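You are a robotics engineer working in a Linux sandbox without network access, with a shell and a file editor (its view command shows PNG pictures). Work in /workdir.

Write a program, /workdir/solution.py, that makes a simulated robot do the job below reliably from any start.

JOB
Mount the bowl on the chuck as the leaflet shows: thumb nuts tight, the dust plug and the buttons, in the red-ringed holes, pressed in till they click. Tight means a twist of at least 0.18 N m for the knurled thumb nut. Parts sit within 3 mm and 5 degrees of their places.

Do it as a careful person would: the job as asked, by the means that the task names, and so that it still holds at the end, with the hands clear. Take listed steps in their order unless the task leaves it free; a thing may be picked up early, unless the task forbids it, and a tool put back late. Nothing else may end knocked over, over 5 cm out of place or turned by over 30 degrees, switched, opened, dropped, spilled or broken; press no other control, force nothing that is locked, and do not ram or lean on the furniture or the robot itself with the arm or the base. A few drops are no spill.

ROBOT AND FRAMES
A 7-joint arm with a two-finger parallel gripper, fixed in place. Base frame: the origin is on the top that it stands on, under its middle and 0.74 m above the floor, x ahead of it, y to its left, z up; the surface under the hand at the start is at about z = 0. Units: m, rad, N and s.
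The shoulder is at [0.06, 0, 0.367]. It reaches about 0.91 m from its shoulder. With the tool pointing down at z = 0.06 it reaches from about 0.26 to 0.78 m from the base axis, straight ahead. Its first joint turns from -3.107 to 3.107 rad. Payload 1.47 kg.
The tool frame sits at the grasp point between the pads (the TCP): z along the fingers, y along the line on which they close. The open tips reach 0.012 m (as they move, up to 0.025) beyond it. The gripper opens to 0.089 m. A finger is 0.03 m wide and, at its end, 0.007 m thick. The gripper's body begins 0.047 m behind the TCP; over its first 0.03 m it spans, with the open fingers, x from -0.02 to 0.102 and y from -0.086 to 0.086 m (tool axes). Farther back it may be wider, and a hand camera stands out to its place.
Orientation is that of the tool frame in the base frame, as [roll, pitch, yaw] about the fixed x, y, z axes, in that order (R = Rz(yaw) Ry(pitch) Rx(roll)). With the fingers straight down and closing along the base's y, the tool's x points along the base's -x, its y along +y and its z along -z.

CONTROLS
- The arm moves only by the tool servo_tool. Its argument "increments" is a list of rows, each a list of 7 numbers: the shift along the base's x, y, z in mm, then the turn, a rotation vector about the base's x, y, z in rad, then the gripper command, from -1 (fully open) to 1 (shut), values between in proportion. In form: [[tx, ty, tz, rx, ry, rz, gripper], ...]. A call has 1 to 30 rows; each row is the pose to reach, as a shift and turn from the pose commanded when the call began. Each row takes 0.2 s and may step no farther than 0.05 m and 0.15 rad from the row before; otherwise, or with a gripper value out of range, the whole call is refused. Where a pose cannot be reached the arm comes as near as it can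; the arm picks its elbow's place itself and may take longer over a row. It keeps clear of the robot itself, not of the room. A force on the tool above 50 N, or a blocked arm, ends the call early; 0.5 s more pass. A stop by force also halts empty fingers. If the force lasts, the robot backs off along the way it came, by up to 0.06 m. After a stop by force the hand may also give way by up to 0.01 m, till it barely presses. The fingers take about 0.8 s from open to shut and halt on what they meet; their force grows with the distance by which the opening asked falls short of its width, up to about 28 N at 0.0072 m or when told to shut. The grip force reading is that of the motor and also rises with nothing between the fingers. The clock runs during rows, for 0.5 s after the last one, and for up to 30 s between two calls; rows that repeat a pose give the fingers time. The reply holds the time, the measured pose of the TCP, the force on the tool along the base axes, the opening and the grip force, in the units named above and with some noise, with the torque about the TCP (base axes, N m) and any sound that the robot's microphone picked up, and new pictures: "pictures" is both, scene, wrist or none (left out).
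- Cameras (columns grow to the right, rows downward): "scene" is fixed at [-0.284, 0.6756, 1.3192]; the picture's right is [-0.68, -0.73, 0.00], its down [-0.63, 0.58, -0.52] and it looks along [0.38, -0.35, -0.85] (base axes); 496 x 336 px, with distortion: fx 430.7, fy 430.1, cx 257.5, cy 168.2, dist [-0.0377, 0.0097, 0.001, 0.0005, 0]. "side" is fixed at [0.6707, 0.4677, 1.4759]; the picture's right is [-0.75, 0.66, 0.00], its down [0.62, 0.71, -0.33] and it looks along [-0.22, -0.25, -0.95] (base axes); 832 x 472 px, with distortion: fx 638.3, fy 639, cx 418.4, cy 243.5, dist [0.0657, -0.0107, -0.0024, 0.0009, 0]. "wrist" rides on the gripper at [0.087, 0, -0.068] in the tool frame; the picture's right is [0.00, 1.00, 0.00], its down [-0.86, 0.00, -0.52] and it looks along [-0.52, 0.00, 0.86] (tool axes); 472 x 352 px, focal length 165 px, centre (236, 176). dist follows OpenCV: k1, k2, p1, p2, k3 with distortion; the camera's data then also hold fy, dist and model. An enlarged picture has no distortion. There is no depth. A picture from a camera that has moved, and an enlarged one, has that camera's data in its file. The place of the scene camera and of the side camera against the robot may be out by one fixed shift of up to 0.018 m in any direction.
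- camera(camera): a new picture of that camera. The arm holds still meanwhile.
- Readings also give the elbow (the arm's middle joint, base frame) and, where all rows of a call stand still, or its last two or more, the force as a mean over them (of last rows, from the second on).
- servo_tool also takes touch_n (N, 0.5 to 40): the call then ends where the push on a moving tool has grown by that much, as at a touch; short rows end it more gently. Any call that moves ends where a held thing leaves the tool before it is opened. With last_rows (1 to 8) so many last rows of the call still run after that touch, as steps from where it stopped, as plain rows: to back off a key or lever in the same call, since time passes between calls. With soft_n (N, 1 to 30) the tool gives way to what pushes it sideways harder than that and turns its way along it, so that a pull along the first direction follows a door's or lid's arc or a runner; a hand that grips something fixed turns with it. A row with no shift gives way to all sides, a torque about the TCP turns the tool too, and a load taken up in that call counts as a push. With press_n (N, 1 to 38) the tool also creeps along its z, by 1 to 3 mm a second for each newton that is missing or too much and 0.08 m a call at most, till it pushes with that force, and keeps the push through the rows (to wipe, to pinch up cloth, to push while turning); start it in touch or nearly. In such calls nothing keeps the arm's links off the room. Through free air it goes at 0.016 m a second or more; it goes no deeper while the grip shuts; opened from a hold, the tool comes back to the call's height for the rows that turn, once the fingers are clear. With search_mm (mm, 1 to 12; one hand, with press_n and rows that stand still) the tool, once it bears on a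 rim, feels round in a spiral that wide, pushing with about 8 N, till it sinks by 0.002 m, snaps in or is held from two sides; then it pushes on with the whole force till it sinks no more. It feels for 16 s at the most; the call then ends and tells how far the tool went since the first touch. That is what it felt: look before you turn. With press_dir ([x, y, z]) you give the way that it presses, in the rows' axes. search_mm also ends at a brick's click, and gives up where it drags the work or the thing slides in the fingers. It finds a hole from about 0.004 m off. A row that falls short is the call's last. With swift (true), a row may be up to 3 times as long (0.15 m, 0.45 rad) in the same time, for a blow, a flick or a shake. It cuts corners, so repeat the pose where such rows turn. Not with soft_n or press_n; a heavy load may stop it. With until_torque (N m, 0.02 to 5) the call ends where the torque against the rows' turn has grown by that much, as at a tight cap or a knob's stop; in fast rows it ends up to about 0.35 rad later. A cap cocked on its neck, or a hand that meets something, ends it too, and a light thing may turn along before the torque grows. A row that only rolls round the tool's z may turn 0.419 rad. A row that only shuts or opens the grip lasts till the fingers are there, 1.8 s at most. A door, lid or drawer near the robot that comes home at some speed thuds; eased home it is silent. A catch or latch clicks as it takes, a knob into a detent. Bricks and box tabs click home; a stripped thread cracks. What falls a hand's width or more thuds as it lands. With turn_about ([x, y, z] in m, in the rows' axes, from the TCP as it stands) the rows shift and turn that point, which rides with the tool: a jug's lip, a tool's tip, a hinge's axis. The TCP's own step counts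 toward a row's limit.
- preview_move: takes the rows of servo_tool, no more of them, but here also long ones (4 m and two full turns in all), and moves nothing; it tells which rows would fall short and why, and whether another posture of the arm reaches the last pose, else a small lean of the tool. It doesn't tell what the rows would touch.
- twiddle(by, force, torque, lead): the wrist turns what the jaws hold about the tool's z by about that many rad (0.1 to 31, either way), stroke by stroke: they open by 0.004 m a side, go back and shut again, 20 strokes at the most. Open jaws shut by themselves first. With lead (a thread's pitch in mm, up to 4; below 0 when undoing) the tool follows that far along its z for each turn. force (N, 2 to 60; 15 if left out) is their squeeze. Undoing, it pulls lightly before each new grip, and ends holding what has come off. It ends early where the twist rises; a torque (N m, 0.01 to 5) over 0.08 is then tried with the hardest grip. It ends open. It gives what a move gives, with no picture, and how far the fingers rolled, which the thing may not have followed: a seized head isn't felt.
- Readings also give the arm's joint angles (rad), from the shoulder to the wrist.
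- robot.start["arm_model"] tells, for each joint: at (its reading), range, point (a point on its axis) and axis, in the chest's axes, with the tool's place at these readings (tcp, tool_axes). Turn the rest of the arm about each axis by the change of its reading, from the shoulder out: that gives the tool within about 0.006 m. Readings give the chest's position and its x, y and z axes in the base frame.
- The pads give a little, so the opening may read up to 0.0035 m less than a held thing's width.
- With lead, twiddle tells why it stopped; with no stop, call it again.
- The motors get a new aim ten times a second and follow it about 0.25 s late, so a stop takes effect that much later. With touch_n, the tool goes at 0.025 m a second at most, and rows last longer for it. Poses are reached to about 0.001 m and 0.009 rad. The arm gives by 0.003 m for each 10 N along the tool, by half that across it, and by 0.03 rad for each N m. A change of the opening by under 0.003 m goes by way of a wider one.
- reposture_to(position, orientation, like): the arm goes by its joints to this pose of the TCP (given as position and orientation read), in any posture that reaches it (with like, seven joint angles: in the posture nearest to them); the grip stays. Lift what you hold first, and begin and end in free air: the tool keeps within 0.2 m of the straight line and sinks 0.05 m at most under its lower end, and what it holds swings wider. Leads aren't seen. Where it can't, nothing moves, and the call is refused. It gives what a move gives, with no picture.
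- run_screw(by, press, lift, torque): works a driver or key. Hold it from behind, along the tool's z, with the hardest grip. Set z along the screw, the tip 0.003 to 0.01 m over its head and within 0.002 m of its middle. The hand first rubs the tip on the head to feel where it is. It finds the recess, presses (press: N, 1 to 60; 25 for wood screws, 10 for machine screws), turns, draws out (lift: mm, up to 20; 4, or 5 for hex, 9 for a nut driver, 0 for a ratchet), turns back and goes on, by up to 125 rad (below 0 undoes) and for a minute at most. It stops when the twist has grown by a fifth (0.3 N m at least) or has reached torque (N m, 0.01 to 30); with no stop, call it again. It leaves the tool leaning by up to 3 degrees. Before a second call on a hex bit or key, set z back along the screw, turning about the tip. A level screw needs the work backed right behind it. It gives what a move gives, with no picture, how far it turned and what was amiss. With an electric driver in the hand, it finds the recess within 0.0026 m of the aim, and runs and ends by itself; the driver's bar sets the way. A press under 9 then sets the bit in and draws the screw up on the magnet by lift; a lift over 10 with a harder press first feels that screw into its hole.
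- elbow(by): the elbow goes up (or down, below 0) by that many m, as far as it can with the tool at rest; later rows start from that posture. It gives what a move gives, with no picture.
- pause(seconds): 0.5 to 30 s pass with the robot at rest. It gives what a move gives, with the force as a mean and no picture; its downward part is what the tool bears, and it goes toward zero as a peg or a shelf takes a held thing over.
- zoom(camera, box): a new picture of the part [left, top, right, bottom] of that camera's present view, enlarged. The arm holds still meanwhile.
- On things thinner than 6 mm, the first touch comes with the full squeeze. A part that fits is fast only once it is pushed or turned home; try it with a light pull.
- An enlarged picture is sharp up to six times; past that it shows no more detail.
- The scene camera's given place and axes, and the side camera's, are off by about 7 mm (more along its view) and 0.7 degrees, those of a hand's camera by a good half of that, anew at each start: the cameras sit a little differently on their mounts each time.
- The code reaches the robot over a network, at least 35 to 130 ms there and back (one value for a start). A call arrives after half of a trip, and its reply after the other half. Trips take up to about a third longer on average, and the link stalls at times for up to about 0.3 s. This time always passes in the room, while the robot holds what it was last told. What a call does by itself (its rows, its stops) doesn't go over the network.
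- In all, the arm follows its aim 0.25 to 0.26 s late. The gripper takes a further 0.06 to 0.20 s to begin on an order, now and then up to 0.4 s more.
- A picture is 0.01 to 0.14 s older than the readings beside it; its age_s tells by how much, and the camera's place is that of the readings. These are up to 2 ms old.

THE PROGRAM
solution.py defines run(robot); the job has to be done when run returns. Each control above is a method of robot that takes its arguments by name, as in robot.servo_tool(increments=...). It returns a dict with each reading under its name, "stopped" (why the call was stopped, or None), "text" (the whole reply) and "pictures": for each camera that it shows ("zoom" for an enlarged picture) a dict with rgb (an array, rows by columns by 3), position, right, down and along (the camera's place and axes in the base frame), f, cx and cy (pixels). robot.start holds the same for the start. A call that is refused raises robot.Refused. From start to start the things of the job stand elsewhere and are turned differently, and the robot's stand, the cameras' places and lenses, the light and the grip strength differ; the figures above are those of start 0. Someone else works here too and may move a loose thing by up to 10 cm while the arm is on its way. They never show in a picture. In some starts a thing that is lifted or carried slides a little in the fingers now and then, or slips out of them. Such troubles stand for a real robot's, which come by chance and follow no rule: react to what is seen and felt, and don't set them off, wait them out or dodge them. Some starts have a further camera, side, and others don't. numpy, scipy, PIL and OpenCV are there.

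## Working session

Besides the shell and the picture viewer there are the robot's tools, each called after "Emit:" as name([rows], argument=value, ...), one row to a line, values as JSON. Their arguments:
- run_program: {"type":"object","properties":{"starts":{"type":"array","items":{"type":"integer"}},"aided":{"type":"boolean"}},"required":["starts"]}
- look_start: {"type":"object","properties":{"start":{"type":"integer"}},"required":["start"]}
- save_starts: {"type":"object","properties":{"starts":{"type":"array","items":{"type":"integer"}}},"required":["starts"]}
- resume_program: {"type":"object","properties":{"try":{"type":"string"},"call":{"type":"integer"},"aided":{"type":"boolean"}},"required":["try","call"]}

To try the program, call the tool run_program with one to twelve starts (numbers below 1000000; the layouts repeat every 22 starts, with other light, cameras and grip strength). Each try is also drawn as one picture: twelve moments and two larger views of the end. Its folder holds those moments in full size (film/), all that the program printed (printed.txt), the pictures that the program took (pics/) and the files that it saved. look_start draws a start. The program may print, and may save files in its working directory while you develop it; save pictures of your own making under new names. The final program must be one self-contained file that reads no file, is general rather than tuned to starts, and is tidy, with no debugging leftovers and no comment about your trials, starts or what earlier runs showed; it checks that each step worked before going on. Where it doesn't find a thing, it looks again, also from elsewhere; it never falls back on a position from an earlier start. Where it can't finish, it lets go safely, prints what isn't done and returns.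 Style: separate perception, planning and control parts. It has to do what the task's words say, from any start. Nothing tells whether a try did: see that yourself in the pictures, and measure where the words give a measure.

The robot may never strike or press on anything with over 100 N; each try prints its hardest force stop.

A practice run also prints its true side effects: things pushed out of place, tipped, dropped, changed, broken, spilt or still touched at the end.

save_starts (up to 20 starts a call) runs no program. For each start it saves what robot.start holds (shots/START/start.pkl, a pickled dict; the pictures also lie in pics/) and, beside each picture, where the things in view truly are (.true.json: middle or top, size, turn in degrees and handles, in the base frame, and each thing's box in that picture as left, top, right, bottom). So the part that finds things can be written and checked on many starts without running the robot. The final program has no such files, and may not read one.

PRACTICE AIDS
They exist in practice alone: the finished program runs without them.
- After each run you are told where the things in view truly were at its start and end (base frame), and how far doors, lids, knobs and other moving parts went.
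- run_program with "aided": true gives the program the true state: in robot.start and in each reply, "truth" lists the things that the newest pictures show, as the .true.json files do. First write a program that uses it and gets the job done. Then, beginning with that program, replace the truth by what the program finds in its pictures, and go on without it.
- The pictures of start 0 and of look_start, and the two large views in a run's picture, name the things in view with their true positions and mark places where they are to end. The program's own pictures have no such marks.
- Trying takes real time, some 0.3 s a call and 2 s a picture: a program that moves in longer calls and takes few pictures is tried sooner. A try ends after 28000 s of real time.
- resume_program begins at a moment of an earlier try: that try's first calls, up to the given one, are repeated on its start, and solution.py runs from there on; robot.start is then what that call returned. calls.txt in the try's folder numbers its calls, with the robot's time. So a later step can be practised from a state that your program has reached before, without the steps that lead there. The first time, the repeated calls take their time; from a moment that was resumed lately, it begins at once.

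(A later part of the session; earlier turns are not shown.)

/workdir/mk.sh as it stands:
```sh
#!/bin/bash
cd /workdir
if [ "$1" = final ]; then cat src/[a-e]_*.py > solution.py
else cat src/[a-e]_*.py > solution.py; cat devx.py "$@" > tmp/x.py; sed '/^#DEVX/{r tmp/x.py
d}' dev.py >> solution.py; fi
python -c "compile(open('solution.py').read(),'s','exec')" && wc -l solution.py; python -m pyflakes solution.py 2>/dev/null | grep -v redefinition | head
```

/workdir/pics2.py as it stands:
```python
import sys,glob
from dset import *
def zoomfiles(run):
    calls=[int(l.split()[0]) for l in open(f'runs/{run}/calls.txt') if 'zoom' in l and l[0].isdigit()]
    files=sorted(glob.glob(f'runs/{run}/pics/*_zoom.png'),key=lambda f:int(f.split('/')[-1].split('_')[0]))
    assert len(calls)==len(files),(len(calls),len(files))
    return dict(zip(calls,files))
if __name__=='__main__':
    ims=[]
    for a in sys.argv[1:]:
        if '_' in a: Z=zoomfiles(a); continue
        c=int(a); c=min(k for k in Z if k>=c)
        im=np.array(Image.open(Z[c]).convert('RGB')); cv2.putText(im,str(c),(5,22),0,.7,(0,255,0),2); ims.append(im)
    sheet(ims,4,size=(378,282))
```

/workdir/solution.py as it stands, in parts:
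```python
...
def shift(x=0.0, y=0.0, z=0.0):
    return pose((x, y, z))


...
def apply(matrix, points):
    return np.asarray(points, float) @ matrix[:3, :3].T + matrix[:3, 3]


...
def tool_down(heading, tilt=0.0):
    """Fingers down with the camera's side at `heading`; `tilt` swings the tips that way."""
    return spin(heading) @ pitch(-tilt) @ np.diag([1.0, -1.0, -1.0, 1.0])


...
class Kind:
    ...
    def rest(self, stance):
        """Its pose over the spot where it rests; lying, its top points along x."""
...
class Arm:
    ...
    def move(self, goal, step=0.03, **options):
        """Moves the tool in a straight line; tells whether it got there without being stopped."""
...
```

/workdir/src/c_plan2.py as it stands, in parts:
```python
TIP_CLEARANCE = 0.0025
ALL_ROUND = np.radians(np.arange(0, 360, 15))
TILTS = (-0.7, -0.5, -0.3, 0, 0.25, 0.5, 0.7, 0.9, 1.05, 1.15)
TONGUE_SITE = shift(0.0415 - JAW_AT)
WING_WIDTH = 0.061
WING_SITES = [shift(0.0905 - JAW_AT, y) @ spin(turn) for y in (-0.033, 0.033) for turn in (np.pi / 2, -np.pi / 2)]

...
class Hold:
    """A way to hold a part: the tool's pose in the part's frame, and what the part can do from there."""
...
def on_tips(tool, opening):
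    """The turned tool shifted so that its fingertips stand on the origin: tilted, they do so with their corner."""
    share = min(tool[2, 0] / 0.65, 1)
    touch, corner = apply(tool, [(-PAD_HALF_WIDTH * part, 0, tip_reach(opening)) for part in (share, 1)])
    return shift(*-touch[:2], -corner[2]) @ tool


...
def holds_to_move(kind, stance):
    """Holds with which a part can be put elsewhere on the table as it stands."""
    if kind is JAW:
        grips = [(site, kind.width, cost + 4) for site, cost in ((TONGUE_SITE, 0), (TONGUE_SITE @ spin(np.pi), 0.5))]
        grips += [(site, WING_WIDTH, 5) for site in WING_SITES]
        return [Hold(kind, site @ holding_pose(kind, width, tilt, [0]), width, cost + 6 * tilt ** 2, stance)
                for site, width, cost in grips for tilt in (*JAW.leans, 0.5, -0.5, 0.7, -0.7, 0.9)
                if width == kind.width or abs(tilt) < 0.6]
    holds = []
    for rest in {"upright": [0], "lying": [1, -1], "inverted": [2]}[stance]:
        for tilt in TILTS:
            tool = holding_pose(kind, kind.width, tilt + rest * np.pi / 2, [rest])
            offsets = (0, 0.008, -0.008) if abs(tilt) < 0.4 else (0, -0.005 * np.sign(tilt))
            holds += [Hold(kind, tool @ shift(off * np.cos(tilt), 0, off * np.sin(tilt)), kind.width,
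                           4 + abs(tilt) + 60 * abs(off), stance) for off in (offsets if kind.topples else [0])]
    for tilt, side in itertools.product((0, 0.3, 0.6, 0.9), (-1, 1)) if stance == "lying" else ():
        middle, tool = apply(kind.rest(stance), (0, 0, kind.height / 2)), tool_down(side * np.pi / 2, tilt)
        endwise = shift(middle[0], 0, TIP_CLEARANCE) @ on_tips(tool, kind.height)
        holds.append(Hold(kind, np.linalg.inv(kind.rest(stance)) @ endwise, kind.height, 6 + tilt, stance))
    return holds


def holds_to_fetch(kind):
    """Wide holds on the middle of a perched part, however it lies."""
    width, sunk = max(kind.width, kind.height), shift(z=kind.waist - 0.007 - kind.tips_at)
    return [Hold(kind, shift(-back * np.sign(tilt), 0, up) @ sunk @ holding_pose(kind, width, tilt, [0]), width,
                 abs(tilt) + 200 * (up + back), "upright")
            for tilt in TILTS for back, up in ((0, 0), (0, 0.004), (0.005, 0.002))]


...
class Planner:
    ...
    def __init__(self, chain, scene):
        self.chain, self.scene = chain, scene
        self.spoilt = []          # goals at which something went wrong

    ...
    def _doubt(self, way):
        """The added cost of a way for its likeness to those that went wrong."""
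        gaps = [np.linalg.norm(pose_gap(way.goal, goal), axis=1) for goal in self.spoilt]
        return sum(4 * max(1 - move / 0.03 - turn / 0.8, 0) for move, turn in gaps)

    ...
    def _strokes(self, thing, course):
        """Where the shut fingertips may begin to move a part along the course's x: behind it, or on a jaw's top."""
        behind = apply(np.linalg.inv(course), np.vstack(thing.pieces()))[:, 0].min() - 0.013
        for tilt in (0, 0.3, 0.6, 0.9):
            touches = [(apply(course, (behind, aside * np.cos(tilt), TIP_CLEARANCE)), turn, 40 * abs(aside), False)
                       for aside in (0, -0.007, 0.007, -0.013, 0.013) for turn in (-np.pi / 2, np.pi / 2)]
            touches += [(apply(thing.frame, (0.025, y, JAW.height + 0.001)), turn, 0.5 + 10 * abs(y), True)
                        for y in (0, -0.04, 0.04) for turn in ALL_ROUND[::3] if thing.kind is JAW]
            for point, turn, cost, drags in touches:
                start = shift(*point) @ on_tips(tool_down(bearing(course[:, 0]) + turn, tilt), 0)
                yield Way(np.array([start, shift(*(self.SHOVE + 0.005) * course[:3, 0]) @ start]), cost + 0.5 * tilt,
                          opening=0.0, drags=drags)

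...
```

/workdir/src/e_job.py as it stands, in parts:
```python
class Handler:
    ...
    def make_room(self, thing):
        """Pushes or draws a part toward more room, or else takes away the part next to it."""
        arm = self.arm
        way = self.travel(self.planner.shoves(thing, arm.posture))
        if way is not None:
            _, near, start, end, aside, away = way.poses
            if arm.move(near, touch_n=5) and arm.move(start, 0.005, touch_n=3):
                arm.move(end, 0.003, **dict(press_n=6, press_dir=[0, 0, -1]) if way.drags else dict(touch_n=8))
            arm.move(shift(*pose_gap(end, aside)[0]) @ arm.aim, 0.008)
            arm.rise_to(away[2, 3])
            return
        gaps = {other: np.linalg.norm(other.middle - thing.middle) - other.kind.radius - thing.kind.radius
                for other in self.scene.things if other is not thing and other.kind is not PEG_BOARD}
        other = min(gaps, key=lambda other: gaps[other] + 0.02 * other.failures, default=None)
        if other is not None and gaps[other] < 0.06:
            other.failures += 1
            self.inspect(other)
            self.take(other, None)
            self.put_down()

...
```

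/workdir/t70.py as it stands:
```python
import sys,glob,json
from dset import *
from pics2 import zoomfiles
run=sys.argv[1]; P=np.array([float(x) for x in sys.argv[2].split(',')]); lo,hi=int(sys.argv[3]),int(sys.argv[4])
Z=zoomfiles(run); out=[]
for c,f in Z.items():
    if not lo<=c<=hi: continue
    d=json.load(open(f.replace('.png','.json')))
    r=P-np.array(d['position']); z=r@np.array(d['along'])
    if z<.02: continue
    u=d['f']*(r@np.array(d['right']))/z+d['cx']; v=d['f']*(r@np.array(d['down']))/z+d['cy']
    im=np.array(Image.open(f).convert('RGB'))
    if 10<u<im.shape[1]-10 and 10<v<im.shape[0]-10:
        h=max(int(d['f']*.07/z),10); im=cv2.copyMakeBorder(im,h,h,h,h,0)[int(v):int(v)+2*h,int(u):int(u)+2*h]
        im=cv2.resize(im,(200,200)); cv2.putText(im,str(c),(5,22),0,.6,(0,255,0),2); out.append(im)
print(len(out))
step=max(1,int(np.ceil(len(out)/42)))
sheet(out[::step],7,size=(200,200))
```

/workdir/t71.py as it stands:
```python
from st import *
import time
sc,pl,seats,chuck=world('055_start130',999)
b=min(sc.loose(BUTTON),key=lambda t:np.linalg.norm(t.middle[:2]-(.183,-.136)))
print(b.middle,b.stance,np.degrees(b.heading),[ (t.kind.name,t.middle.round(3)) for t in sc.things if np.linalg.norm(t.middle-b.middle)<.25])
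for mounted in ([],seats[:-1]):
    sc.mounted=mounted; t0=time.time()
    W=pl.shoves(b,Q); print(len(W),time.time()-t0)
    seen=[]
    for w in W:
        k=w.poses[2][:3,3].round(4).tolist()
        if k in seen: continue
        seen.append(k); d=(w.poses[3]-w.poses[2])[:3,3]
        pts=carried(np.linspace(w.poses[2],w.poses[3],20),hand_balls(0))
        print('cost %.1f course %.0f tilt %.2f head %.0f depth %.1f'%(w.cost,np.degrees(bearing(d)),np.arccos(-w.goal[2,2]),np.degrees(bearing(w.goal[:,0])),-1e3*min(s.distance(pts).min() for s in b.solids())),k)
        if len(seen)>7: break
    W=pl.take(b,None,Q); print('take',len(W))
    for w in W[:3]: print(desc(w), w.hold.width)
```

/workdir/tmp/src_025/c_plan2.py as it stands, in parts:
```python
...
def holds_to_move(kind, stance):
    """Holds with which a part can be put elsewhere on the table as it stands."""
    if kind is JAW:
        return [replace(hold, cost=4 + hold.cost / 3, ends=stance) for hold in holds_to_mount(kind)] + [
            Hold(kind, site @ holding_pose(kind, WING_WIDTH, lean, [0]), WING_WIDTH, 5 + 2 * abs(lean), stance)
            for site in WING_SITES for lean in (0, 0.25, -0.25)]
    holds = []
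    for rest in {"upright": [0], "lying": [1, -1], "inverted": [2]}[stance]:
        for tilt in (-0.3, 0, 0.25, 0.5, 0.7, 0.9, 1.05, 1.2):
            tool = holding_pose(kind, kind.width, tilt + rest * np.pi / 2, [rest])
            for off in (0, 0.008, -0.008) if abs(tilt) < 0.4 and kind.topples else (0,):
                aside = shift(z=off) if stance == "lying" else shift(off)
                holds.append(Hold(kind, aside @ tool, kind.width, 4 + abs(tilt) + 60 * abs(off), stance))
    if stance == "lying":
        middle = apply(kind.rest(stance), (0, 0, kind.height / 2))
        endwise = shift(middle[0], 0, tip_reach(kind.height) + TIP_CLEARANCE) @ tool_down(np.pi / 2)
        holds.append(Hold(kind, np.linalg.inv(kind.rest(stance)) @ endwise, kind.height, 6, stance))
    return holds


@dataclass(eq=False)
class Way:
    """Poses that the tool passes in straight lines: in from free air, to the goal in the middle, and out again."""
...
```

```bash
cd /workdir && python - <<'E'
p='src/e_job.py'; s=open(p).read()
s=s.replace('''            _, near, start, end, aside, away = way.poses
            if arm.move(near, touch_n=5)''','''            _, near, start, end, aside, away = way.poses
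            self.planner.spoilt.append(end)
            if arm.move(near, touch_n=5)''')
open(p,'w').write(s)
p='src/c_plan2.py'; s=open(p).read()
s=s.replace("self.spoilt = []          # goals at which something went wrong","self.spoilt = []          # goals that are better not gone to again")
s=s.replace('''"""The added cost of a way for its likeness to those that went wrong."""''','''"""The added cost of a way for its likeness to the spoilt ones."""''')
old=s[s.index('    for tilt, side in itertools.product((0, 0.3, 0.6, 0.9), (-1, 1)) if'):s.index('def holds_to_fetch')]
new='''    if stance == "lying":
        middle = apply(kind.rest(stance), (0, 0, kind.height / 2))
        under = np.linalg.inv(kind.rest(stance)) @ shift(middle[0], 0, TIP_CLEARANCE)
        holds += [Hold(kind, under @ on_tips(tool_down(turn, tilt), kind.height), kind.height, 6 + tilt, stance)
                  for turn in ACROSS for tilt in TIP_TILTS]
    return holds


'''
s=s.replace(old,new)
s=s.replace("TILTS = (-0.7,","ACROSS = (-np.pi / 2, np.pi / 2)\nTIP_TILTS = (0, 0.3, 0.6, 0.9)\nTILTS = (-0.7,")
s=s.replace("        for tilt in (0, 0.3, 0.6, 0.9):\n            touches","        for tilt in TIP_TILTS:\n            touches")
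s=s.replace("for aside in (0, -0.007, 0.007, -0.013, 0.013) for turn in (-np.pi / 2, np.pi / 2)]","for aside in (0, -0.007, 0.007, -0.013, 0.013) for turn in ACROSS]")
s=s.replace("for y in (-0.033, 0.033) for turn in (np.pi / 2, -np.pi / 2)]","for y in (-0.033, 0.033) for turn in ACROSS]")
open(p,'w').write(s)
E
diff -r src_bak7 src; python t71.py | tail -4; ./mk.sh final; awk 'length>120' solution.py | wc -l; rm -rf src_bak8; cp -r src src_bak8; cp solution.py final_v8.py
```

```text
diff -r src_bak7/c_plan2.py src/c_plan2.py
4a5,6
> ACROSS = (-np.pi / 2, np.pi / 2)
> TIP_TILTS = (0, 0.3, 0.6, 0.9)
8c10
< WING_SITES = [shift(0.0905 - JAW_AT, y) @ spin(turn) for y in (-0.033, 0.033) for turn in (np.pi / 2, -np.pi / 2)]
---
> WING_SITES = [shift(0.0905 - JAW_AT, y) @ spin(turn) for y in (-0.033, 0.033) for turn in ACROSS]
55a58,64
> def on_tips(tool, opening):
>     """The turned tool shifted so that its fingertips stand on the origin: tilted, they do so with their corner."""
>     share = min(tool[2, 0] / 0.65, 1)
>     touch, corner = apply(tool, [(-PAD_HALF_WIDTH * part, 0, tip_reach(opening)) for part in (share, 1)])
>     return shift(*-touch[:2], -corner[2]) @ tool
> 
> 
89,90c98,100
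<         endwise = shift(middle[0], 0, tip_reach(kind.height) + TIP_CLEARANCE) @ tool_down(np.pi / 2)
<         holds.append(Hold(kind, np.linalg.inv(kind.rest(stance)) @ endwise, kind.height, 6, stance))
---
>         under = np.linalg.inv(kind.rest(stance)) @ shift(middle[0], 0, TIP_CLEARANCE)
>         holds += [Hold(kind, under @ on_tips(tool_down(turn, tilt), kind.height), kind.height, 6 + tilt, stance)
>                   for turn in ACROSS for tilt in TIP_TILTS]
135c145
<         self.spoilt = []          # goals at which something went wrong
---
>         self.spoilt = []          # goals that are better not gone to again
170c180
<         """The added cost of a way for its likeness to those that went wrong."""
---
>         """The added cost of a way for its likeness to the spoilt ones."""
310,318c320,326
<         touches = [(apply(course, (behind, aside, TIP_CLEARANCE)), (-np.pi / 2, np.pi / 2), 40 * abs(aside), False)
<                    for aside in (0, -0.007, 0.007, -0.013, 0.013)]
<         touches += [(apply(thing.frame, (0.025, y, JAW.height + 0.001)), ALL_ROUND[::3], 0.5 + 10 * abs(y), True)
<                     for y in (0, -0.04, 0.04) if thing.kind is JAW]
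<         for point, turns, cost, drags in touches:
<             for turn, tilt in itertools.product(turns, (0, 0.3, 0.6, 0.9)):
<                 tool = tool_down(bearing(course[:, 0]) + turn, tilt)
<                 tips = apply(tool, (0, 0, tip_reach(0))) - PAD_HALF_WIDTH * np.sin(tilt) * UP
<                 start = shift(*point - tips) @ tool
---
>         for tilt in TIP_TILTS:
>             touches = [(apply(course, (behind, aside * np.cos(tilt), TIP_CLEARANCE)), turn, 40 * abs(aside), False)
>                        for aside in (0, -0.007, 0.007, -0.013, 0.013) for turn in ACROSS]
>             touches += [(apply(thing.frame, (0.025, y, JAW.height + 0.001)), turn, 0.5 + 10 * abs(y), True)
>                         for y in (0, -0.04, 0.04) for turn in ALL_ROUND[::3] if thing.kind is JAW]
>             for point, turn, cost, drags in touches:
>                 start = shift(*point) @ on_tips(tool_down(bearing(course[:, 0]) + turn, tilt), 0)
diff -r src_bak7/e_job.py src/e_job.py
316a317
>             self.planner.spoilt.append(end)
take 29
ends lying cost 11.2 tilt 0.90 head 67 open 16 at [ 0.1792 -0.1453  0.0297] q [-2.3  0.4  0.8  2.6  0.2  1.1 -2.7] 0.029
ends lying cost 11.3 tilt 0.90 head 67 open 16 at [ 0.1792 -0.1453  0.0297] q [-2.5  0.4  0.9  2.6  0.1  1.1 -2.7] 0.029
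ends lying cost 11.3 tilt 0.90 head 67 open 16 at [ 0.1792 -0.1453  0.0297] q [-2.5  0.4  1.   2.6  0.1  1.1 -2.6] 0.029
2199 solution.py
0
```

Emit:
run_program(starts=[132,133,134,135,136,137,138,139,140,141,142,143], aided=false)

```text
start 132: the program ran to its end; ended at 2023 s after 745 calls; force stops 0; side effects: none; picture: runs/057_start132/film.png
truly, at the start (base frame, m): bowl jaw middle [0.204, 0.254, 0.005], turned -17.0 degrees; bowl jaw middle [0.185, 0.52, 0.005], turned 105.0 degrees; bowl jaw middle [0.435, 0.308, 0.005], turned 25.0 degrees; bowl jaw middle [0.383, 0.496, 0.005], turned 95.0 degrees; upturned cherry bowl middle [0.497, -0.313, 0.035], turned -35.0 degrees; knurled thumb nut middle [0.478, 0.127, 0.009], turned -75.0 degrees; rubber button middle [0.337, -0.069, 0.015], turned -163.0 degrees; rubber button middle [0.506, 0.011, 0.015], turned -42.0 degrees; knurled thumb nut middle [0.53, 0.07, 0.009], turned -31.0 degrees; rubber button middle [0.165, -0.381, 0.015], turned -69.0 degrees; rubber button middle [0.205, -0.433, 0.015], turned 33.0 degrees; knurled thumb nut middle [0.491, -0.064, 0.009], turned -159.0 degrees; rubber button middle [0.145, -0.051, 0.015], turned 46.0 degrees; rubber button middle [0.407, -0.122, 0.015], turned -85.0 degrees; knurled thumb nut middle [0.557, 0.006, 0.009], turned 42.0 degrees; rubber button middle [0.159, -0.22, 0.015], turned -168.0 degrees
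truly, at the end (base frame, m): bowl jaw middle [0.399, 0.07, 0.093], turned -90.0 degrees; bowl jaw middle [0.33, 0.001, 0.093], turned -180.0 degrees; bowl jaw middle [0.33, 0.139, 0.093], turned -1.0 degrees; bowl jaw middle [0.261, 0.07, 0.093], turned 90.0 degrees; upturned cherry bowl middle [0.33, 0.07, 0.133], turned 10.0 degrees; knurled thumb nut middle [0.376, 0.07, 0.107], turned -74.0 degrees; rubber button middle [0.412, 0.036, 0.104], turned -73.0 degrees; rubber button middle [0.412, 0.104, 0.104], turned -26.0 degrees; knurled thumb nut middle [0.33, 0.116, 0.107], turned -37.0 degrees; rubber button middle [0.248, 0.036, 0.104], turned 10.0 degrees; rubber button middle [0.296, -0.012, 0.104], turned -87.0 degrees; knurled thumb nut middle [0.284, 0.07, 0.107], turned -135.0 degrees; rubber button middle [0.365, -0.012, 0.104], turned 136.0 degrees; rubber button middle [0.364, 0.152, 0.104], turned -40.0 degrees; knurled thumb nut middle [0.33, 0.024, 0.107], turned 8.0 degrees; rubber button middle [0.296, 0.153, 0.104], turned -123.0 degrees
All parts are mounted.

start 133: the program ran to its end; ended at 1874 s after 722 calls; force stops 0; side effects: none; picture: runs/057_start133/film.png
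truly, at the start (base frame, m): bowl jaw middle [0.224, 0.166, 0.005], turned 123.0 degrees; bowl jaw middle [0.333, 0.393, 0.005], turned -84.0 degrees; bowl jaw middle [0.438, 0.159, 0.005], turned -71.0 degrees; bowl jaw middle [0.486, 0.36, 0.005], turned -1.0 degrees; upturned cherry bowl middle [0.433, -0.341, 0.035], turned -98.0 degrees; red dust plug middle [0.399, -0.202, 0.02], turned -26.0 degrees; knurled thumb nut middle [0.624, -0.31, 0.009], turned -10.0 degrees; rubber button middle [0.458, -0.15, 0.015], turned -125.0 degrees; rubber button middle [0.087, -0.511, 0.015], turned -81.0 degrees; knurled thumb nut middle [0.464, -0.015, 0.009], turned 164.0 degrees; rubber button middle [0.075, -0.324, 0.015], turned 10.0 degrees; rubber button middle [0.305, -0.333, 0.015], turned 102.0 degrees; knurled thumb nut middle [0.355, -0.567, 0.009], turned -19.0 degrees; rubber button middle [0.506, -0.207, 0.015], turned -59.0 degrees; rubber button middle [0.552, -0.283, 0.015], turned 148.0 degrees; knurled thumb nut middle [0.582, -0.212, 0.009], turned 21.0 degrees
truly, at the end (base frame, m): bowl jaw middle [0.399, -0.081, 0.093], turned -91.0 degrees; bowl jaw middle [0.261, -0.081, 0.093], turned 90.0 degrees; bowl jaw middle [0.33, -0.149, 0.093], turned 180.0 degrees; bowl jaw middle [0.33, -0.011, 0.093], turned 0.0 degrees; upturned cherry bowl middle [0.329, -0.081, 0.133], turned -128.0 degrees; red dust plug middle [0.33, -0.08, 0.088], turned -11.0 degrees; knurled thumb nut middle [0.376, -0.08, 0.107], turned -104.0 degrees; rubber button middle [0.296, -0.162, 0.104], turned -141.0 degrees; rubber button middle [0.248, -0.115, 0.104], turned -20.0 degrees; knurled thumb nut middle [0.284, -0.08, 0.107], turned -32.0 degrees; rubber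 button middle [0.248, -0.047, 0.104], turned 84.0 degrees; rubber button middle [0.412, -0.047, 0.104], turned -122.0 degrees; knurled thumb nut middle [0.33, -0.034, 0.107], turned -60.0 degrees; rubber button middle [0.411, -0.115, 0.104], turned -44.0 degrees; rubber button middle [0.296, 0.002, 0.104], turned 28.0 degrees; knurled thumb nut middle [0.33, -0.126, 0.107], turned -151.0 degrees
All parts are mounted.

start 134: the program ran to its end; ended at 1832 s after 775 calls; force stops 0; side effects: none; picture: runs/057_start134/film.png
truly, at the start (base frame, m): bowl jaw middle [0.227, 0.09, 0.005], turned -21.0 degrees; bowl jaw middle [0.212, 0.271, 0.005], turned -150.0 degrees; bowl jaw middle [0.389, 0.083, 0.005], turned -92.0 degrees; bowl jaw middle [0.401, 0.313, 0.005], turned -177.0 degrees; upturned cherry bowl middle [0.388, -0.52, 0.035], turned -85.0 degrees; red dust plug middle [0.385, -0.272, 0.02], turned 43.0 degrees; knurled thumb nut middle [0.42, -0.085, 0.009], turned 160.0 degrees; rubber button middle [0.258, -0.465, 0.015], turned -7.0 degrees; rubber button middle [0.188, -0.327, 0.015], turned 140.0 degrees; knurled thumb nut middle [0.457, -0.374, 0.009], turned -151.0 degrees; rubber button middle [0.375, -0.337, 0.015], turned -109.0 degrees; rubber button middle [0.215, -0.659, 0.015], turned -75.0 degrees; knurled thumb nut middle [0.521, -0.356, 0.009], turned 76.0 degrees; rubber button middle [0.374, -0.404, 0.015], turned -78.0 degrees; rubber button middle [0.026, -0.457, 0.015], turned 10.0 degrees; knurled thumb nut middle [0.583, -0.424, 0.009], turned 139.0 degrees
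truly, at the end (base frame, m): bowl jaw middle [0.349, -0.18, 0.093], turned -90.0 degrees; bowl jaw middle [0.211, -0.18, 0.093], turned 90.0 degrees; bowl jaw middle [0.28, -0.111, 0.093], turned 0.0 degrees; bowl jaw middle [0.281, -0.249, 0.093], turned -179.0 degrees; upturned cherry bowl middle [0.279, -0.18, 0.133], turned -70.0 degrees; red dust plug middle [0.28, -0.18, 0.088], turned 29.0 degrees; knurled thumb nut middle [0.326, -0.18, 0.107], turned 112.0 degrees; rubber button middle [0.246, -0.098, 0.104], turned 143.0 degrees; rubber button middle [0.315, -0.261, 0.104], turned -97.0 degrees; knurled thumb nut middle [0.28, -0.134, 0.107], turned -83.0 degrees; rubber button middle [0.362, -0.214, 0.104], turned -94.0 degrees; rubber button middle [0.247, -0.263, 0.104], turned -29.0 degrees; knurled thumb nut middle [0.234, -0.18, 0.107], turned -1.0 degrees; rubber button middle [0.314, -0.098, 0.104], turned -63.0 degrees; rubber button middle [0.198, -0.146, 0.104], turned 55.0 degrees; knurled thumb nut middle [0.28, -0.226, 0.107], turned 180.0 degrees
All parts are mounted.

start 135: the program ran to its end; ended at 1772 s after 754 calls; force stops 0; side effects: none; picture: runs/057_start135/film.png
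truly, at the start (base frame, m): bowl jaw middle [0.124, 0.265, 0.005], turned -33.0 degrees; bowl jaw middle [0.157, 0.489, 0.005], turned -171.0 degrees; bowl jaw middle [0.395, 0.338, 0.005], turned 30.0 degrees; bowl jaw middle [0.462, 0.566, 0.005], turned 128.0 degrees; upturned cherry bowl middle [0.535, -0.318, 0.035], turned -5.0 degrees; red dust plug middle [0.402, -0.126, 0.02], turned 25.0 degrees; knurled thumb nut middle [0.349, -0.272, 0.009], turned 42.0 degrees; rubber button middle [0.334, -0.357, 0.015], turned -179.0 degrees; rubber button middle [0.123, -0.207, 0.015], turned 110.0 degrees; knurled thumb nut middle [0.536, -0.013, 0.009], turned -108.0 degrees; rubber button middle [0.294, -0.417, 0.015], turned 134.0 degrees; rubber button middle [0.493, -0.145, 0.015], turned 124.0 degrees; knurled thumb nut middle [0.411, -0.268, 0.009], turned -133.0 degrees; rubber button middle [0.072, -0.336, 0.015], turned 165.0 degrees; rubber button middle [0.486, 0.06, 0.015], turned 127.0 degrees; knurled thumb nut middle [0.614, -0.157, 0.009], turned 139.0 degrees
truly, at the end (base frame, m): bowl jaw middle [0.332, 0.139, 0.093], turned -3.0 degrees; bowl jaw middle [0.261, 0.07, 0.093], turned 90.0 degrees; bowl jaw middle [0.399, 0.07, 0.093], turned -90.0 degrees; bowl jaw middle [0.329, 0.001, 0.093], turned 179.0 degrees; upturned cherry bowl middle [0.33, 0.071, 0.133], turned 58.0 degrees; red dust plug middle [0.33, 0.07, 0.088], turned 70.0 degrees; knurled thumb nut middle [0.33, 0.116, 0.107], turned 128.0 degrees; rubber button middle [0.247, 0.036, 0.104], turned -64.0 degrees; rubber button middle [0.366, 0.151, 0.104], turned 140.0 degrees; knurled thumb nut middle [0.376, 0.07, 0.107], turned -141.0 degrees; rubber button middle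 [0.363, -0.013, 0.104], turned 179.0 degrees; rubber button middle [0.412, 0.104, 0.104], turned 154.0 degrees; knurled thumb nut middle [0.284, 0.07, 0.107], turned -93.0 degrees; rubber button middle [0.294, -0.012, 0.104], turned -105.0 degrees; rubber button middle [0.413, 0.036, 0.104], turned 126.0 degrees; knurled thumb nut middle [0.33, 0.024, 0.107], turned 135.0 degrees
All parts are mounted.

start 136: the program ran to its end; ended at 1978 s after 716 calls; force stops 0; side effects: none; picture: runs/057_start136/film.png
truly, at the start (base frame, m): bowl jaw middle [0.189, 0.222, 0.005], turned -91.0 degrees; bowl jaw middle [0.079, 0.43, 0.005], turned -43.0 degrees; bowl jaw middle [0.406, 0.259, 0.005], turned -137.0 degrees; bowl jaw middle [0.362, 0.437, 0.005], turned -91.0 degrees; upturned cherry bowl middle [0.42, -0.27, 0.035], turned -90.0 degrees; red dust plug middle [0.2, -0.414, 0.02], turned 121.0 degrees; knurled thumb nut middle [0.639, -0.235, 0.009], turned 152.0 degrees; rubber button middle [0.354, -0.128, 0.015], turned -177.0 degrees; rubber button middle [0.052, -0.25, 0.015], turned 88.0 degrees; knurled thumb nut middle [0.493, -0.026, 0.009], turned -97.0 degrees; rubber button middle [0.358, -0.083, 0.015], turned 32.0 degrees; knurled thumb nut middle [0.493, 0.036, 0.009], turned 50.0 degrees; rubber button middle [0.267, -0.403, 0.015], turned 90.0 degrees; rubber button middle [0.439, -0.024, 0.009], turned 40.0 degrees; knurled thumb nut middle [0.53, 0.144, 0.009], turned -64.0 degrees; rubber button middle [0.423, -0.081, 0.015], turned -8.0 degrees
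truly, at the end (base frame, m): bowl jaw middle [0.33, 0.139, 0.093], turned 0.0 degrees; bowl jaw middle [0.33, 0.001, 0.093], turned 180.0 degrees; bowl jaw middle [0.399, 0.07, 0.093], turned -90.0 degrees; bowl jaw middle [0.261, 0.07, 0.093], turned 90.0 degrees; upturned cherry bowl middle [0.331, 0.07, 0.133], turned -45.0 degrees; red dust plug middle [0.33, 0.07, 0.088], turned 136.0 degrees; knurled thumb nut middle [0.33, 0.024, 0.107], turned 123.0 degrees; rubber button middle [0.296, 0.152, 0.104], turned -146.0 degrees; rubber button middle [0.248, 0.036, 0.104], turned -167.0 degrees; knurled thumb nut middle [0.33, 0.116, 0.107], turned 129.0 degrees; rubber button middle [0.364, -0.012, 0.104], turned 67.0 degrees; rubber button middle [0.412, 0.104, 0.104], turned 136.0 degrees; knurled thumb nut middle [0.376, 0.07, 0.107], turned 11.0 degrees; rubber button middle [0.296, -0.012, 0.104], turned -45.0 degrees; rubber button middle [0.412, 0.036, 0.104], turned 164.0 degrees; rubber button middle [0.364, 0.152, 0.104], turned 37.0 degrees
All parts are mounted.

start 137: the program ran to its end; ended at 1751 s after 712 calls; force stops 0; side effects: none; picture: runs/057_start137/film.png
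truly, at the start (base frame, m): bowl jaw middle [0.241, 0.138, 0.005], turned -11.0 degrees; bowl jaw middle [0.096, 0.382, 0.005], turned 169.0 degrees; bowl jaw middle [0.453, 0.144, 0.005], turned 58.0 degrees; bowl jaw middle [0.382, 0.377, 0.005], turned -66.0 degrees; upturned cherry bowl middle [0.42, -0.37, 0.035], turned -90.0 degrees; red dust plug middle [0.107, -0.404, 0.02], turned -78.0 degrees; knurled thumb nut middle [0.507, -0.137, 0.009], turned -44.0 degrees; rubber button middle [0.486, -0.206, 0.015], turned 3.0 degrees; rubber button middle [0.229, -0.529, 0.015], turned -92.0 degrees; knurled thumb nut middle [0.371, -0.489, 0.009], turned -119.0 degrees; rubber button middle [0.5, -0.078, 0.015], turned -50.0 degrees; rubber button middle [0.436, -0.191, 0.015], turned -9.0 degrees; knurled thumb nut middle [0.454, -0.145, 0.009], turned -116.0 degrees; rubber button middle [0.312, -0.306, 0.009], turned -79.0 degrees; rubber button middle [0.277, -0.162, 0.009], turned -7.0 degrees; knurled thumb nut middle [0.554, -0.192, 0.009], turned -63.0 degrees
truly, at the end (base frame, m): bowl jaw middle [0.399, -0.03, 0.093], turned -90.0 degrees; bowl jaw middle [0.33, -0.099, 0.093], turned -180.0 degrees; bowl jaw middle [0.33, 0.039, 0.093], turned 0.0 degrees; bowl jaw middle [0.261, -0.03, 0.093], turned 90.0 degrees; upturned cherry bowl middle [0.33, -0.03, 0.133], turned -15.0 degrees; red dust plug middle [0.33, -0.03, 0.088], turned -48.0 degrees; knurled thumb nut middle [0.33, 0.016, 0.107], turned 119.0 degrees; rubber button middle [0.296, 0.052, 0.104], turned 26.0 degrees; rubber button middle [0.364, -0.112, 0.104], turned -63.0 degrees; knurled thumb nut middle [0.33, -0.076, 0.107], turned 89.0 degrees; rubber button middle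 [0.412, 0.004, 0.104], turned -35.0 degrees; rubber button middle [0.364, 0.052, 0.104], turned 21.0 degrees; rubber button middle [0.248, 0.004, 0.104], turned 3.0 degrees; rubber button middle [0.412, -0.064, 0.104], turned -105.0 degrees; knurled thumb nut middle [0.284, -0.03, 0.107], turned -129.0 degrees; rubber button middle [0.296, -0.113, 0.104], turned 79.0 degrees
All parts are mounted.

start 138: the program ran to its end; ended at 1930 s after 827 calls; force stops 0; side effects: none; picture: runs/057_start138/film.png
truly, at the start (base frame, m): bowl jaw middle [0.158, 0.303, 0.005], turned 38.0 degrees; bowl jaw middle [0.185, 0.538, 0.005], turned -18.0 degrees; bowl jaw middle [0.39, 0.382, 0.005], turned 176.0 degrees; bowl jaw middle [0.381, 0.571, 0.005], turned -55.0 degrees; upturned cherry bowl middle [0.407, -0.17, 0.035], turned -88.0 degrees; red dust plug middle [0.511, 0.261, 0.02], turned -161.0 degrees; knurled thumb nut middle [0.151, 0.033, 0.009], turned -172.0 degrees; rubber button middle [0.074, -0.26, 0.015], turned 128.0 degrees; rubber button middle [0.534, -0.003, 0.015], turned -70.0 degrees; knurled thumb nut middle [0.459, 0.234, 0.009], turned 21.0 degrees; rubber button middle [0.346, -0.028, 0.015], turned -131.0 degrees; rubber button middle [0.311, -0.297, 0.015], turned 89.0 degrees; knurled thumb nut middle [0.417, 0.051, 0.009], turned -71.0 degrees; rubber button middle [0.358, -0.312, 0.015], turned 6.0 degrees; rubber button middle [0.533, -0.183, 0.015], turned -18.0 degrees; knurled thumb nut middle [0.643, 0.022, 0.009], turned -48.0 degrees
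truly, at the end (base frame, m): bowl jaw middle [0.399, 0.17, 0.093], turned -90.0 degrees; bowl jaw middle [0.33, 0.239, 0.093], turned 0.0 degrees; bowl jaw middle [0.33, 0.101, 0.093], turned 180.0 degrees; bowl jaw middle [0.261, 0.17, 0.093], turned 90.0 degrees; upturned cherry bowl middle [0.33, 0.17, 0.133], turned -22.0 degrees; red dust plug middle [0.33, 0.17, 0.088], turned -132.0 degrees; knurled thumb nut middle [0.284, 0.17, 0.107], turned 168.0 degrees; rubber button middle [0.248, 0.136, 0.104], turned -112.0 degrees; rubber button middle [0.364, 0.088, 0.104], turned -55.0 degrees; knurled thumb nut middle [0.376, 0.17, 0.107], turned 112.0 degrees; rubber button middle [0.296, 0.088, 0.104], turned -149.0 degrees; rubber button middle [0.296, 0.253, 0.104], turned -164.0 degrees; knurled thumb nut middle [0.33, 0.216, 0.107], turned 77.0 degrees; rubber button middle [0.248, 0.204, 0.104], turned 127.0 degrees; rubber button middle [0.412, 0.204, 0.104], turned 42.0 degrees; rubber button middle [0.413, 0.136, 0.104], turned 71.0 degrees
All parts are mounted.

start 139: the program ran to its end; ended at 1509 s after 763 calls; force stops 0; side effects: none; picture: runs/057_start139/film.png
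truly, at the start (base frame, m): bowl jaw middle [0.178, 0.312, 0.005], turned 28.0 degrees; bowl jaw middle [0.158, 0.497, 0.005], turned 158.0 degrees; bowl jaw middle [0.365, 0.357, 0.005], turned -1.0 degrees; bowl jaw middle [0.456, 0.553, 0.005], turned -98.0 degrees; upturned cherry bowl middle [0.564, -0.326, 0.035], turned -117.0 degrees; red dust plug middle [0.216, -0.064, 0.013], turned 153.0 degrees; knurled thumb nut middle [0.451, 0.174, 0.009], turned 9.0 degrees; rubber button middle [0.065, -0.313, 0.015], turned 77.0 degrees; rubber button middle [0.396, -0.277, 0.015], turned 81.0 degrees; knurled thumb nut middle [0.465, -0.07, 0.009], turned 25.0 degrees; rubber button middle [0.435, -0.183, 0.015], turned -145.0 degrees; rubber button middle [0.213, -0.008, 0.015], turned -137.0 degrees; knurled thumb nut middle [0.387, 0.226, 0.009], turned -91.0 degrees; rubber button middle [0.137, -0.233, 0.015], turned -48.0 degrees; rubber button middle [0.36, -0.113, 0.015], turned 164.0 degrees; knurled thumb nut middle [0.548, 0.015, 0.009], turned 83.0 degrees
truly, at the end (base frame, m): bowl jaw middle [0.33, 0.001, 0.093], turned -180.0 degrees; bowl jaw middle [0.33, 0.139, 0.093], turned 0.0 degrees; bowl jaw middle [0.399, 0.07, 0.093], turned -89.0 degrees; bowl jaw middle [0.261, 0.07, 0.093], turned 90.0 degrees; upturned cherry bowl middle [0.564, -0.326, 0.035], turned -117.0 degrees; red dust plug middle [0.33, 0.07, 0.088], turned -18.0 degrees; knurled thumb nut middle [0.33, 0.116, 0.107], turned -39.0 degrees; rubber button middle [0.065, -0.313, 0.015], turned 77.0 degrees; rubber button middle [0.396, -0.277, 0.015], turned 81.0 degrees; knurled thumb nut middle [0.374, 0.098, 0.089], turned 10.0 degrees; rubber button middle [0.435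, -0.183, 0.015], turned -145.0 degrees; rubber button middle [0.12, -0.441, 0.015], turned -84.0 degrees; knurled thumb nut middle [0.33, 0.024, 0.107], turned 161.0 degrees; rubber button middle [0.137, -0.233, 0.015], turned -48.0 degrees; rubber button middle [0.36, -0.113, 0.015], turned 164.0 degrees; knurled thumb nut middle [0.376, 0.07, 0.107], turned 165.0 degrees
Stuck: a thumb nut could not be mounted. Not mounted: thumb nut (1), button (8), bowl (1).

start 140: the program ran to its end; ended at 2072 s after 939 calls; force stops 0; side effects: none; picture: runs/057_start140/film.png
truly, at the start (base frame, m): bowl jaw middle [0.282, 0.153, 0.005], turned 19.0 degrees; bowl jaw middle [0.211, 0.422, 0.005], turned 143.0 degrees; bowl jaw middle [0.473, 0.136, 0.005], turned -77.0 degrees; bowl jaw middle [0.42, 0.34, 0.005], turned 102.0 degrees; upturned cherry bowl middle [0.47, -0.488, 0.035], turned -46.0 degrees; red dust plug middle [0.225, -0.549, 0.02], turned -68.0 degrees; knurled thumb nut middle [0.479, -0.138, 0.009], turned -122.0 degrees; rubber button middle [0.254, -0.234, 0.015], turned 76.0 degrees; rubber button middle [0.35, -0.221, 0.015], turned 165.0 degrees; knurled thumb nut middle [0.329, -0.47, 0.009], turned 172.0 degrees; rubber button middle [0.595, -0.225, 0.015], turned -78.0 degrees; rubber button middle [0.105, -0.192, 0.015], turned -33.0 degrees; knurled thumb nut middle [0.637, -0.28, 0.009], turned 170.0 degrees; rubber button middle [0.589, -0.333, 0.015], turned 156.0 degrees; rubber button middle [0.062, -0.447, 0.015], turned 16.0 degrees; knurled thumb nut middle [0.55, -0.085, 0.009], turned 11.0 degrees
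truly, at the end (base frame, m): bowl jaw middle [0.399, -0.08, 0.093], turned -90.0 degrees; bowl jaw middle [0.331, -0.149, 0.093], turned -179.0 degrees; bowl jaw middle [0.329, -0.011, 0.093], turned 0.0 degrees; bowl jaw middle [0.261, -0.08, 0.093], turned 90.0 degrees; upturned cherry bowl middle [0.33, -0.08, 0.133], turned -1.0 degrees; red dust plug middle [0.33, -0.08, 0.088], turned -22.0 degrees; knurled thumb nut middle [0.376, -0.08, 0.107], turned -155.0 degrees; rubber button middle [0.363, 0.003, 0.104], turned 43.0 degrees; rubber button middle [0.413, -0.114, 0.104], turned -134.0 degrees; knurled thumb nut middle [0.33, -0.126, 0.107], turned 161.0 degrees; rubber button middle [0.295, 0.002, 0.104], turned 12.0 degrees; rubber button middle [0.412, -0.046, 0.104], turned 26.0 degrees; knurled thumb nut middle [0.284, -0.08, 0.107], turned -54.0 degrees; rubber button middle [0.247, -0.046, 0.104], turned -115.0 degrees; rubber button middle [0.365, -0.161, 0.104], turned 77.0 degrees; knurled thumb nut middle [0.33, -0.034, 0.107], turned 49.0 degrees
All parts are mounted.

start 141: the program ran to its end; ended at 2179 s after 951 calls; force stops 0; side effects: none; picture: runs/057_start141/film.png
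truly, at the start (base frame, m): bowl jaw middle [0.248, 0.172, 0.005], turned 8.0 degrees; bowl jaw middle [0.182, 0.315, 0.005], turned -172.0 degrees; bowl jaw middle [0.442, 0.118, 0.005], turned 62.0 degrees; bowl jaw middle [0.438, 0.304, 0.005], turned -30.0 degrees; upturned cherry bowl middle [0.524, -0.518, 0.035], turned 75.0 degrees; red dust plug middle [0.512, -0.183, 0.02], turned 163.0 degrees; knurled thumb nut middle [0.135, -0.407, 0.009], turned -112.0 degrees; rubber button middle [0.019, -0.481, 0.015], turned 175.0 degrees; rubber button middle [0.202, -0.583, 0.015], turned 126.0 degrees; knurled thumb nut middle [0.52, -0.079, 0.009], turned 98.0 degrees; rubber button middle [0.129, -0.554, 0.015], turned 32.0 degrees; rubber button middle [0.132, -0.228, 0.015], turned 167.0 degrees; knurled thumb nut middle [0.496, -0.389, 0.009], turned 115.0 degrees; rubber button middle [0.562, -0.291, 0.015], turned -91.0 degrees; rubber button middle [0.317, -0.224, 0.009], turned 175.0 degrees; knurled thumb nut middle [0.59, -0.223, 0.009], turned -31.0 degrees
truly, at the end (base frame, m): bowl jaw middle [0.399, -0.08, 0.093], turned -90.0 degrees; bowl jaw middle [0.261, -0.08, 0.093], turned 90.0 degrees; bowl jaw middle [0.329, -0.149, 0.093], turned 179.0 degrees; bowl jaw middle [0.329, -0.011, 0.093], turned 2.0 degrees; upturned cherry bowl middle [0.33, -0.08, 0.133], turned 30.0 degrees; red dust plug middle [0.33, -0.08, 0.088], turned 164.0 degrees; knurled thumb nut middle [0.284, -0.08, 0.107], turned -118.0 degrees; rubber button middle [0.294, 0.001, 0.104], turned -95.0 degrees; rubber button middle [0.248, -0.046, 0.104], turned 96.0 degrees; knurled thumb nut middle [0.33, -0.126, 0.107], turned -12.0 degrees; rubber button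 middle [0.248, -0.114, 0.104], turned 16.0 degrees; rubber button middle [0.412, -0.114, 0.104], turned -148.0 degrees; knurled thumb nut middle [0.33, -0.034, 0.107], turned 50.0 degrees; rubber button middle [0.412, -0.046, 0.104], turned -61.0 degrees; rubber button middle [0.294, -0.161, 0.104], turned 33.0 degrees; knurled thumb nut middle [0.376, -0.08, 0.107], turned 117.0 degrees
All parts are mounted.

start 142: the program ran to its end; ended at 1995 s after 821 calls; force stops 0; side effects: none; picture: runs/057_start142/film.png
truly, at the start (base frame, m): bowl jaw middle [0.009, 0.29, 0.005], turned 91.0 degrees; bowl jaw middle [-0.239, 0.184, 0.005], turned -49.0 degrees; bowl jaw middle [0.001, 0.48, 0.005], turned 84.0 degrees; bowl jaw middle [-0.238, 0.437, 0.005], turned 54.0 degrees; upturned cherry bowl middle [0.532, 0.506, 0.035], turned 179.0 degrees; red dust plug middle [0.427, 0.059, 0.02], turned 57.0 degrees; knurled thumb nut middle [0.38, 0.409, 0.009], turned 80.0 degrees; rubber button middle [0.488, 0.087, 0.015], turned -162.0 degrees; rubber button middle [0.353, 0.452, 0.015], turned -163.0 degrees; knurled thumb nut middle [0.285, 0.53, 0.009], turned 161.0 degrees; rubber button middle [0.598, 0.155, 0.015], turned -55.0 degrees; rubber button middle [0.39, 0.308, 0.015], turned -110.0 degrees; knurled thumb nut middle [0.348, 0.611, 0.009], turned 128.0 degrees; rubber button middle [0.5, 0.352, 0.015], turned -48.0 degrees; rubber button middle [0.334, 0.527, 0.015], turned -11.0 degrees; knurled thumb nut middle [0.319, 0.467, 0.009], turned -76.0 degrees
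truly, at the end (base frame, m): bowl jaw middle [0.23, 0.261, 0.093], turned 180.0 degrees; bowl jaw middle [0.161, 0.331, 0.093], turned 89.0 degrees; bowl jaw middle [0.299, 0.33, 0.093], turned -90.0 degrees; bowl jaw middle [0.23, 0.399, 0.093], turned 0.0 degrees; upturned cherry bowl middle [0.23, 0.33, 0.133], turned -166.0 degrees; red dust plug middle [0.23, 0.33, 0.088], turned 102.0 degrees; knurled thumb nut middle [0.23, 0.284, 0.107], turned 151.0 degrees; rubber button middle [0.196, 0.412, 0.104], turned -102.0 degrees; rubber button middle [0.312, 0.296, 0.104], turned -26.0 degrees; knurled thumb nut middle [0.276, 0.33, 0.107], turned 37.0 degrees; rubber button middle [0.147, 0.297, 0.104], turned -25.0 degrees; rubber button middle [0.264, 0.248, 0.104], turned -136.0 degrees; knurled thumb nut middle [0.23, 0.376, 0.107], turned 169.0 degrees; rubber button middle [0.264, 0.412, 0.104], turned -32.0 degrees; rubber button middle [0.312, 0.364, 0.104], turned -26.0 degrees; rubber button middle [0.196, 0.248, 0.104], turned -144.0 degrees
All parts are mounted.

start 143: the program ran to its end; ended at 1835 s after 758 calls; force stops 0; side effects: bj jaw3 is still touched; picture: runs/057_start143/film.png
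truly, at the start (base frame, m): bowl jaw middle [0.006, 0.318, 0.005], turned 66.0 degrees; bowl jaw middle [-0.126, 0.41, 0.005], turned -135.0 degrees; bowl jaw middle [0.16, 0.414, 0.005], turned 146.0 degrees; bowl jaw middle [0.008, 0.573, 0.005], turned -44.0 degrees; upturned cherry bowl middle [0.649, 0.125, 0.035], turned -176.0 degrees; red dust plug middle [0.39, 0.261, 0.02], turned -75.0 degrees; knurled thumb nut middle [0.411, 0.184, 0.009], turned 51.0 degrees; rubber button middle [0.58, -0.243, 0.015], turned -146.0 degrees; rubber button middle [0.495, 0.176, 0.015], turned 113.0 degrees; knurled thumb nut middle [0.481, 0.291, 0.009], turned -15.0 degrees; rubber button middle [0.376, -0.202, 0.015], turned -136.0 degrees; rubber button middle [0.545, -0.175, 0.015], turned 51.0 degrees; knurled thumb nut middle [0.511, -0.003, 0.009], turned -94.0 degrees; rubber button middle [0.15, -0.052, 0.015], turned -52.0 degrees; rubber button middle [0.521, -0.268, 0.015], turned -101.0 degrees; knurled thumb nut middle [0.618, -0.079, 0.009], turned -177.0 degrees
truly, at the end (base frame, m): bowl jaw middle [0.303, 0.261, 0.093], turned -45.0 degrees; bowl jaw middle [0.207, 0.262, 0.093], turned 43.0 degrees; bowl jaw middle [0.304, 0.163, 0.093], turned -135.0 degrees; bowl jaw middle [0.205, 0.164, 0.093], turned 133.0 degrees; upturned cherry bowl middle [0.255, 0.213, 0.133], turned -161.0 degrees; red dust plug middle [0.255, 0.212, 0.088], turned -30.0 degrees; knurled thumb nut middle [0.222, 0.18, 0.107], turned -121.0 degrees; rubber button middle [0.219, 0.13, 0.104], turned 124.0 degrees; rubber button middle [0.337, 0.178, 0.104], turned 128.0 degrees; knurled thumb nut middle [0.287, 0.18, 0.107], turned -3.0 degrees; rubber button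 middle [0.288, 0.294, 0.104], turned -76.0 degrees; rubber button middle [0.222, 0.295, 0.104], turned 126.0 degrees; knurled thumb nut middle [0.287, 0.245, 0.107], turned 19.0 degrees; rubber button middle [0.337, 0.246, 0.104], turned -13.0 degrees; rubber button middle [0.172, 0.18, 0.104], turned -86.0 degrees; knurled thumb nut middle [0.222, 0.245, 0.107], turned -65.0 degrees
All parts are mounted.
```

```bash
cd /workdir && python - <<'E'
rows=[l.split() for l in open('runs/057_start139/calls.txt') if l[0].isdigit()]
ab={'preview_move':'p','reposture_to':'R','servo_tool':'s','twiddle':'T','zoom':'z'}
for i in range(350,len(rows),50):
    print(rows[i][0], rows[i][1], ''.join(ab.get(r[3],'?') for r in rows[i:i+50]))
E
python t70.py 057_start139 0.374,0.098,0.089 400 763
```

```text
351 674.3 zRzRRzzRzzRzzRzzRzzRzzRzzRzzRzzRzRRzRRRzRRzRRzRzRz
401 732.2 RzRzRRzRzRzRzRzRzRzRzRzRzRzzRzzsRpzsssssRpssTsTsTs
451 955.8 ssRpsssRszzRzzsRpzsssssRpssTsTsTTsssRpsssRszRzRzRz
501 1227.1 RzRzRzRzRzRzRzRzRzRzRzRzRzRzRzRzRzRzRzRzRzRzRzRzRz
551 1277.3 RzRzRzRRzRRzzRzzRzzRzzRzzRzzRzzRzzRzzRzRzRRRzRRzRR
601 1330.7 zRzRzRzRzRzRzRzRzRzRzRzRzRzRzzRzzRzzRzzRzzRzzRzzRz
651 1377.4 zRzzRRzRRzRRRzRRzRzRzRzRzRzRzRzRzRzRzRzRzRzRzRzRzR
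701 1446.9 zRzRzRzRzRzRzRzRzRzRzRzRzRzRzRzRzRzRzRzRzRzRzRzRzR
751 1500.0 zRzRzRzRzs
110
```

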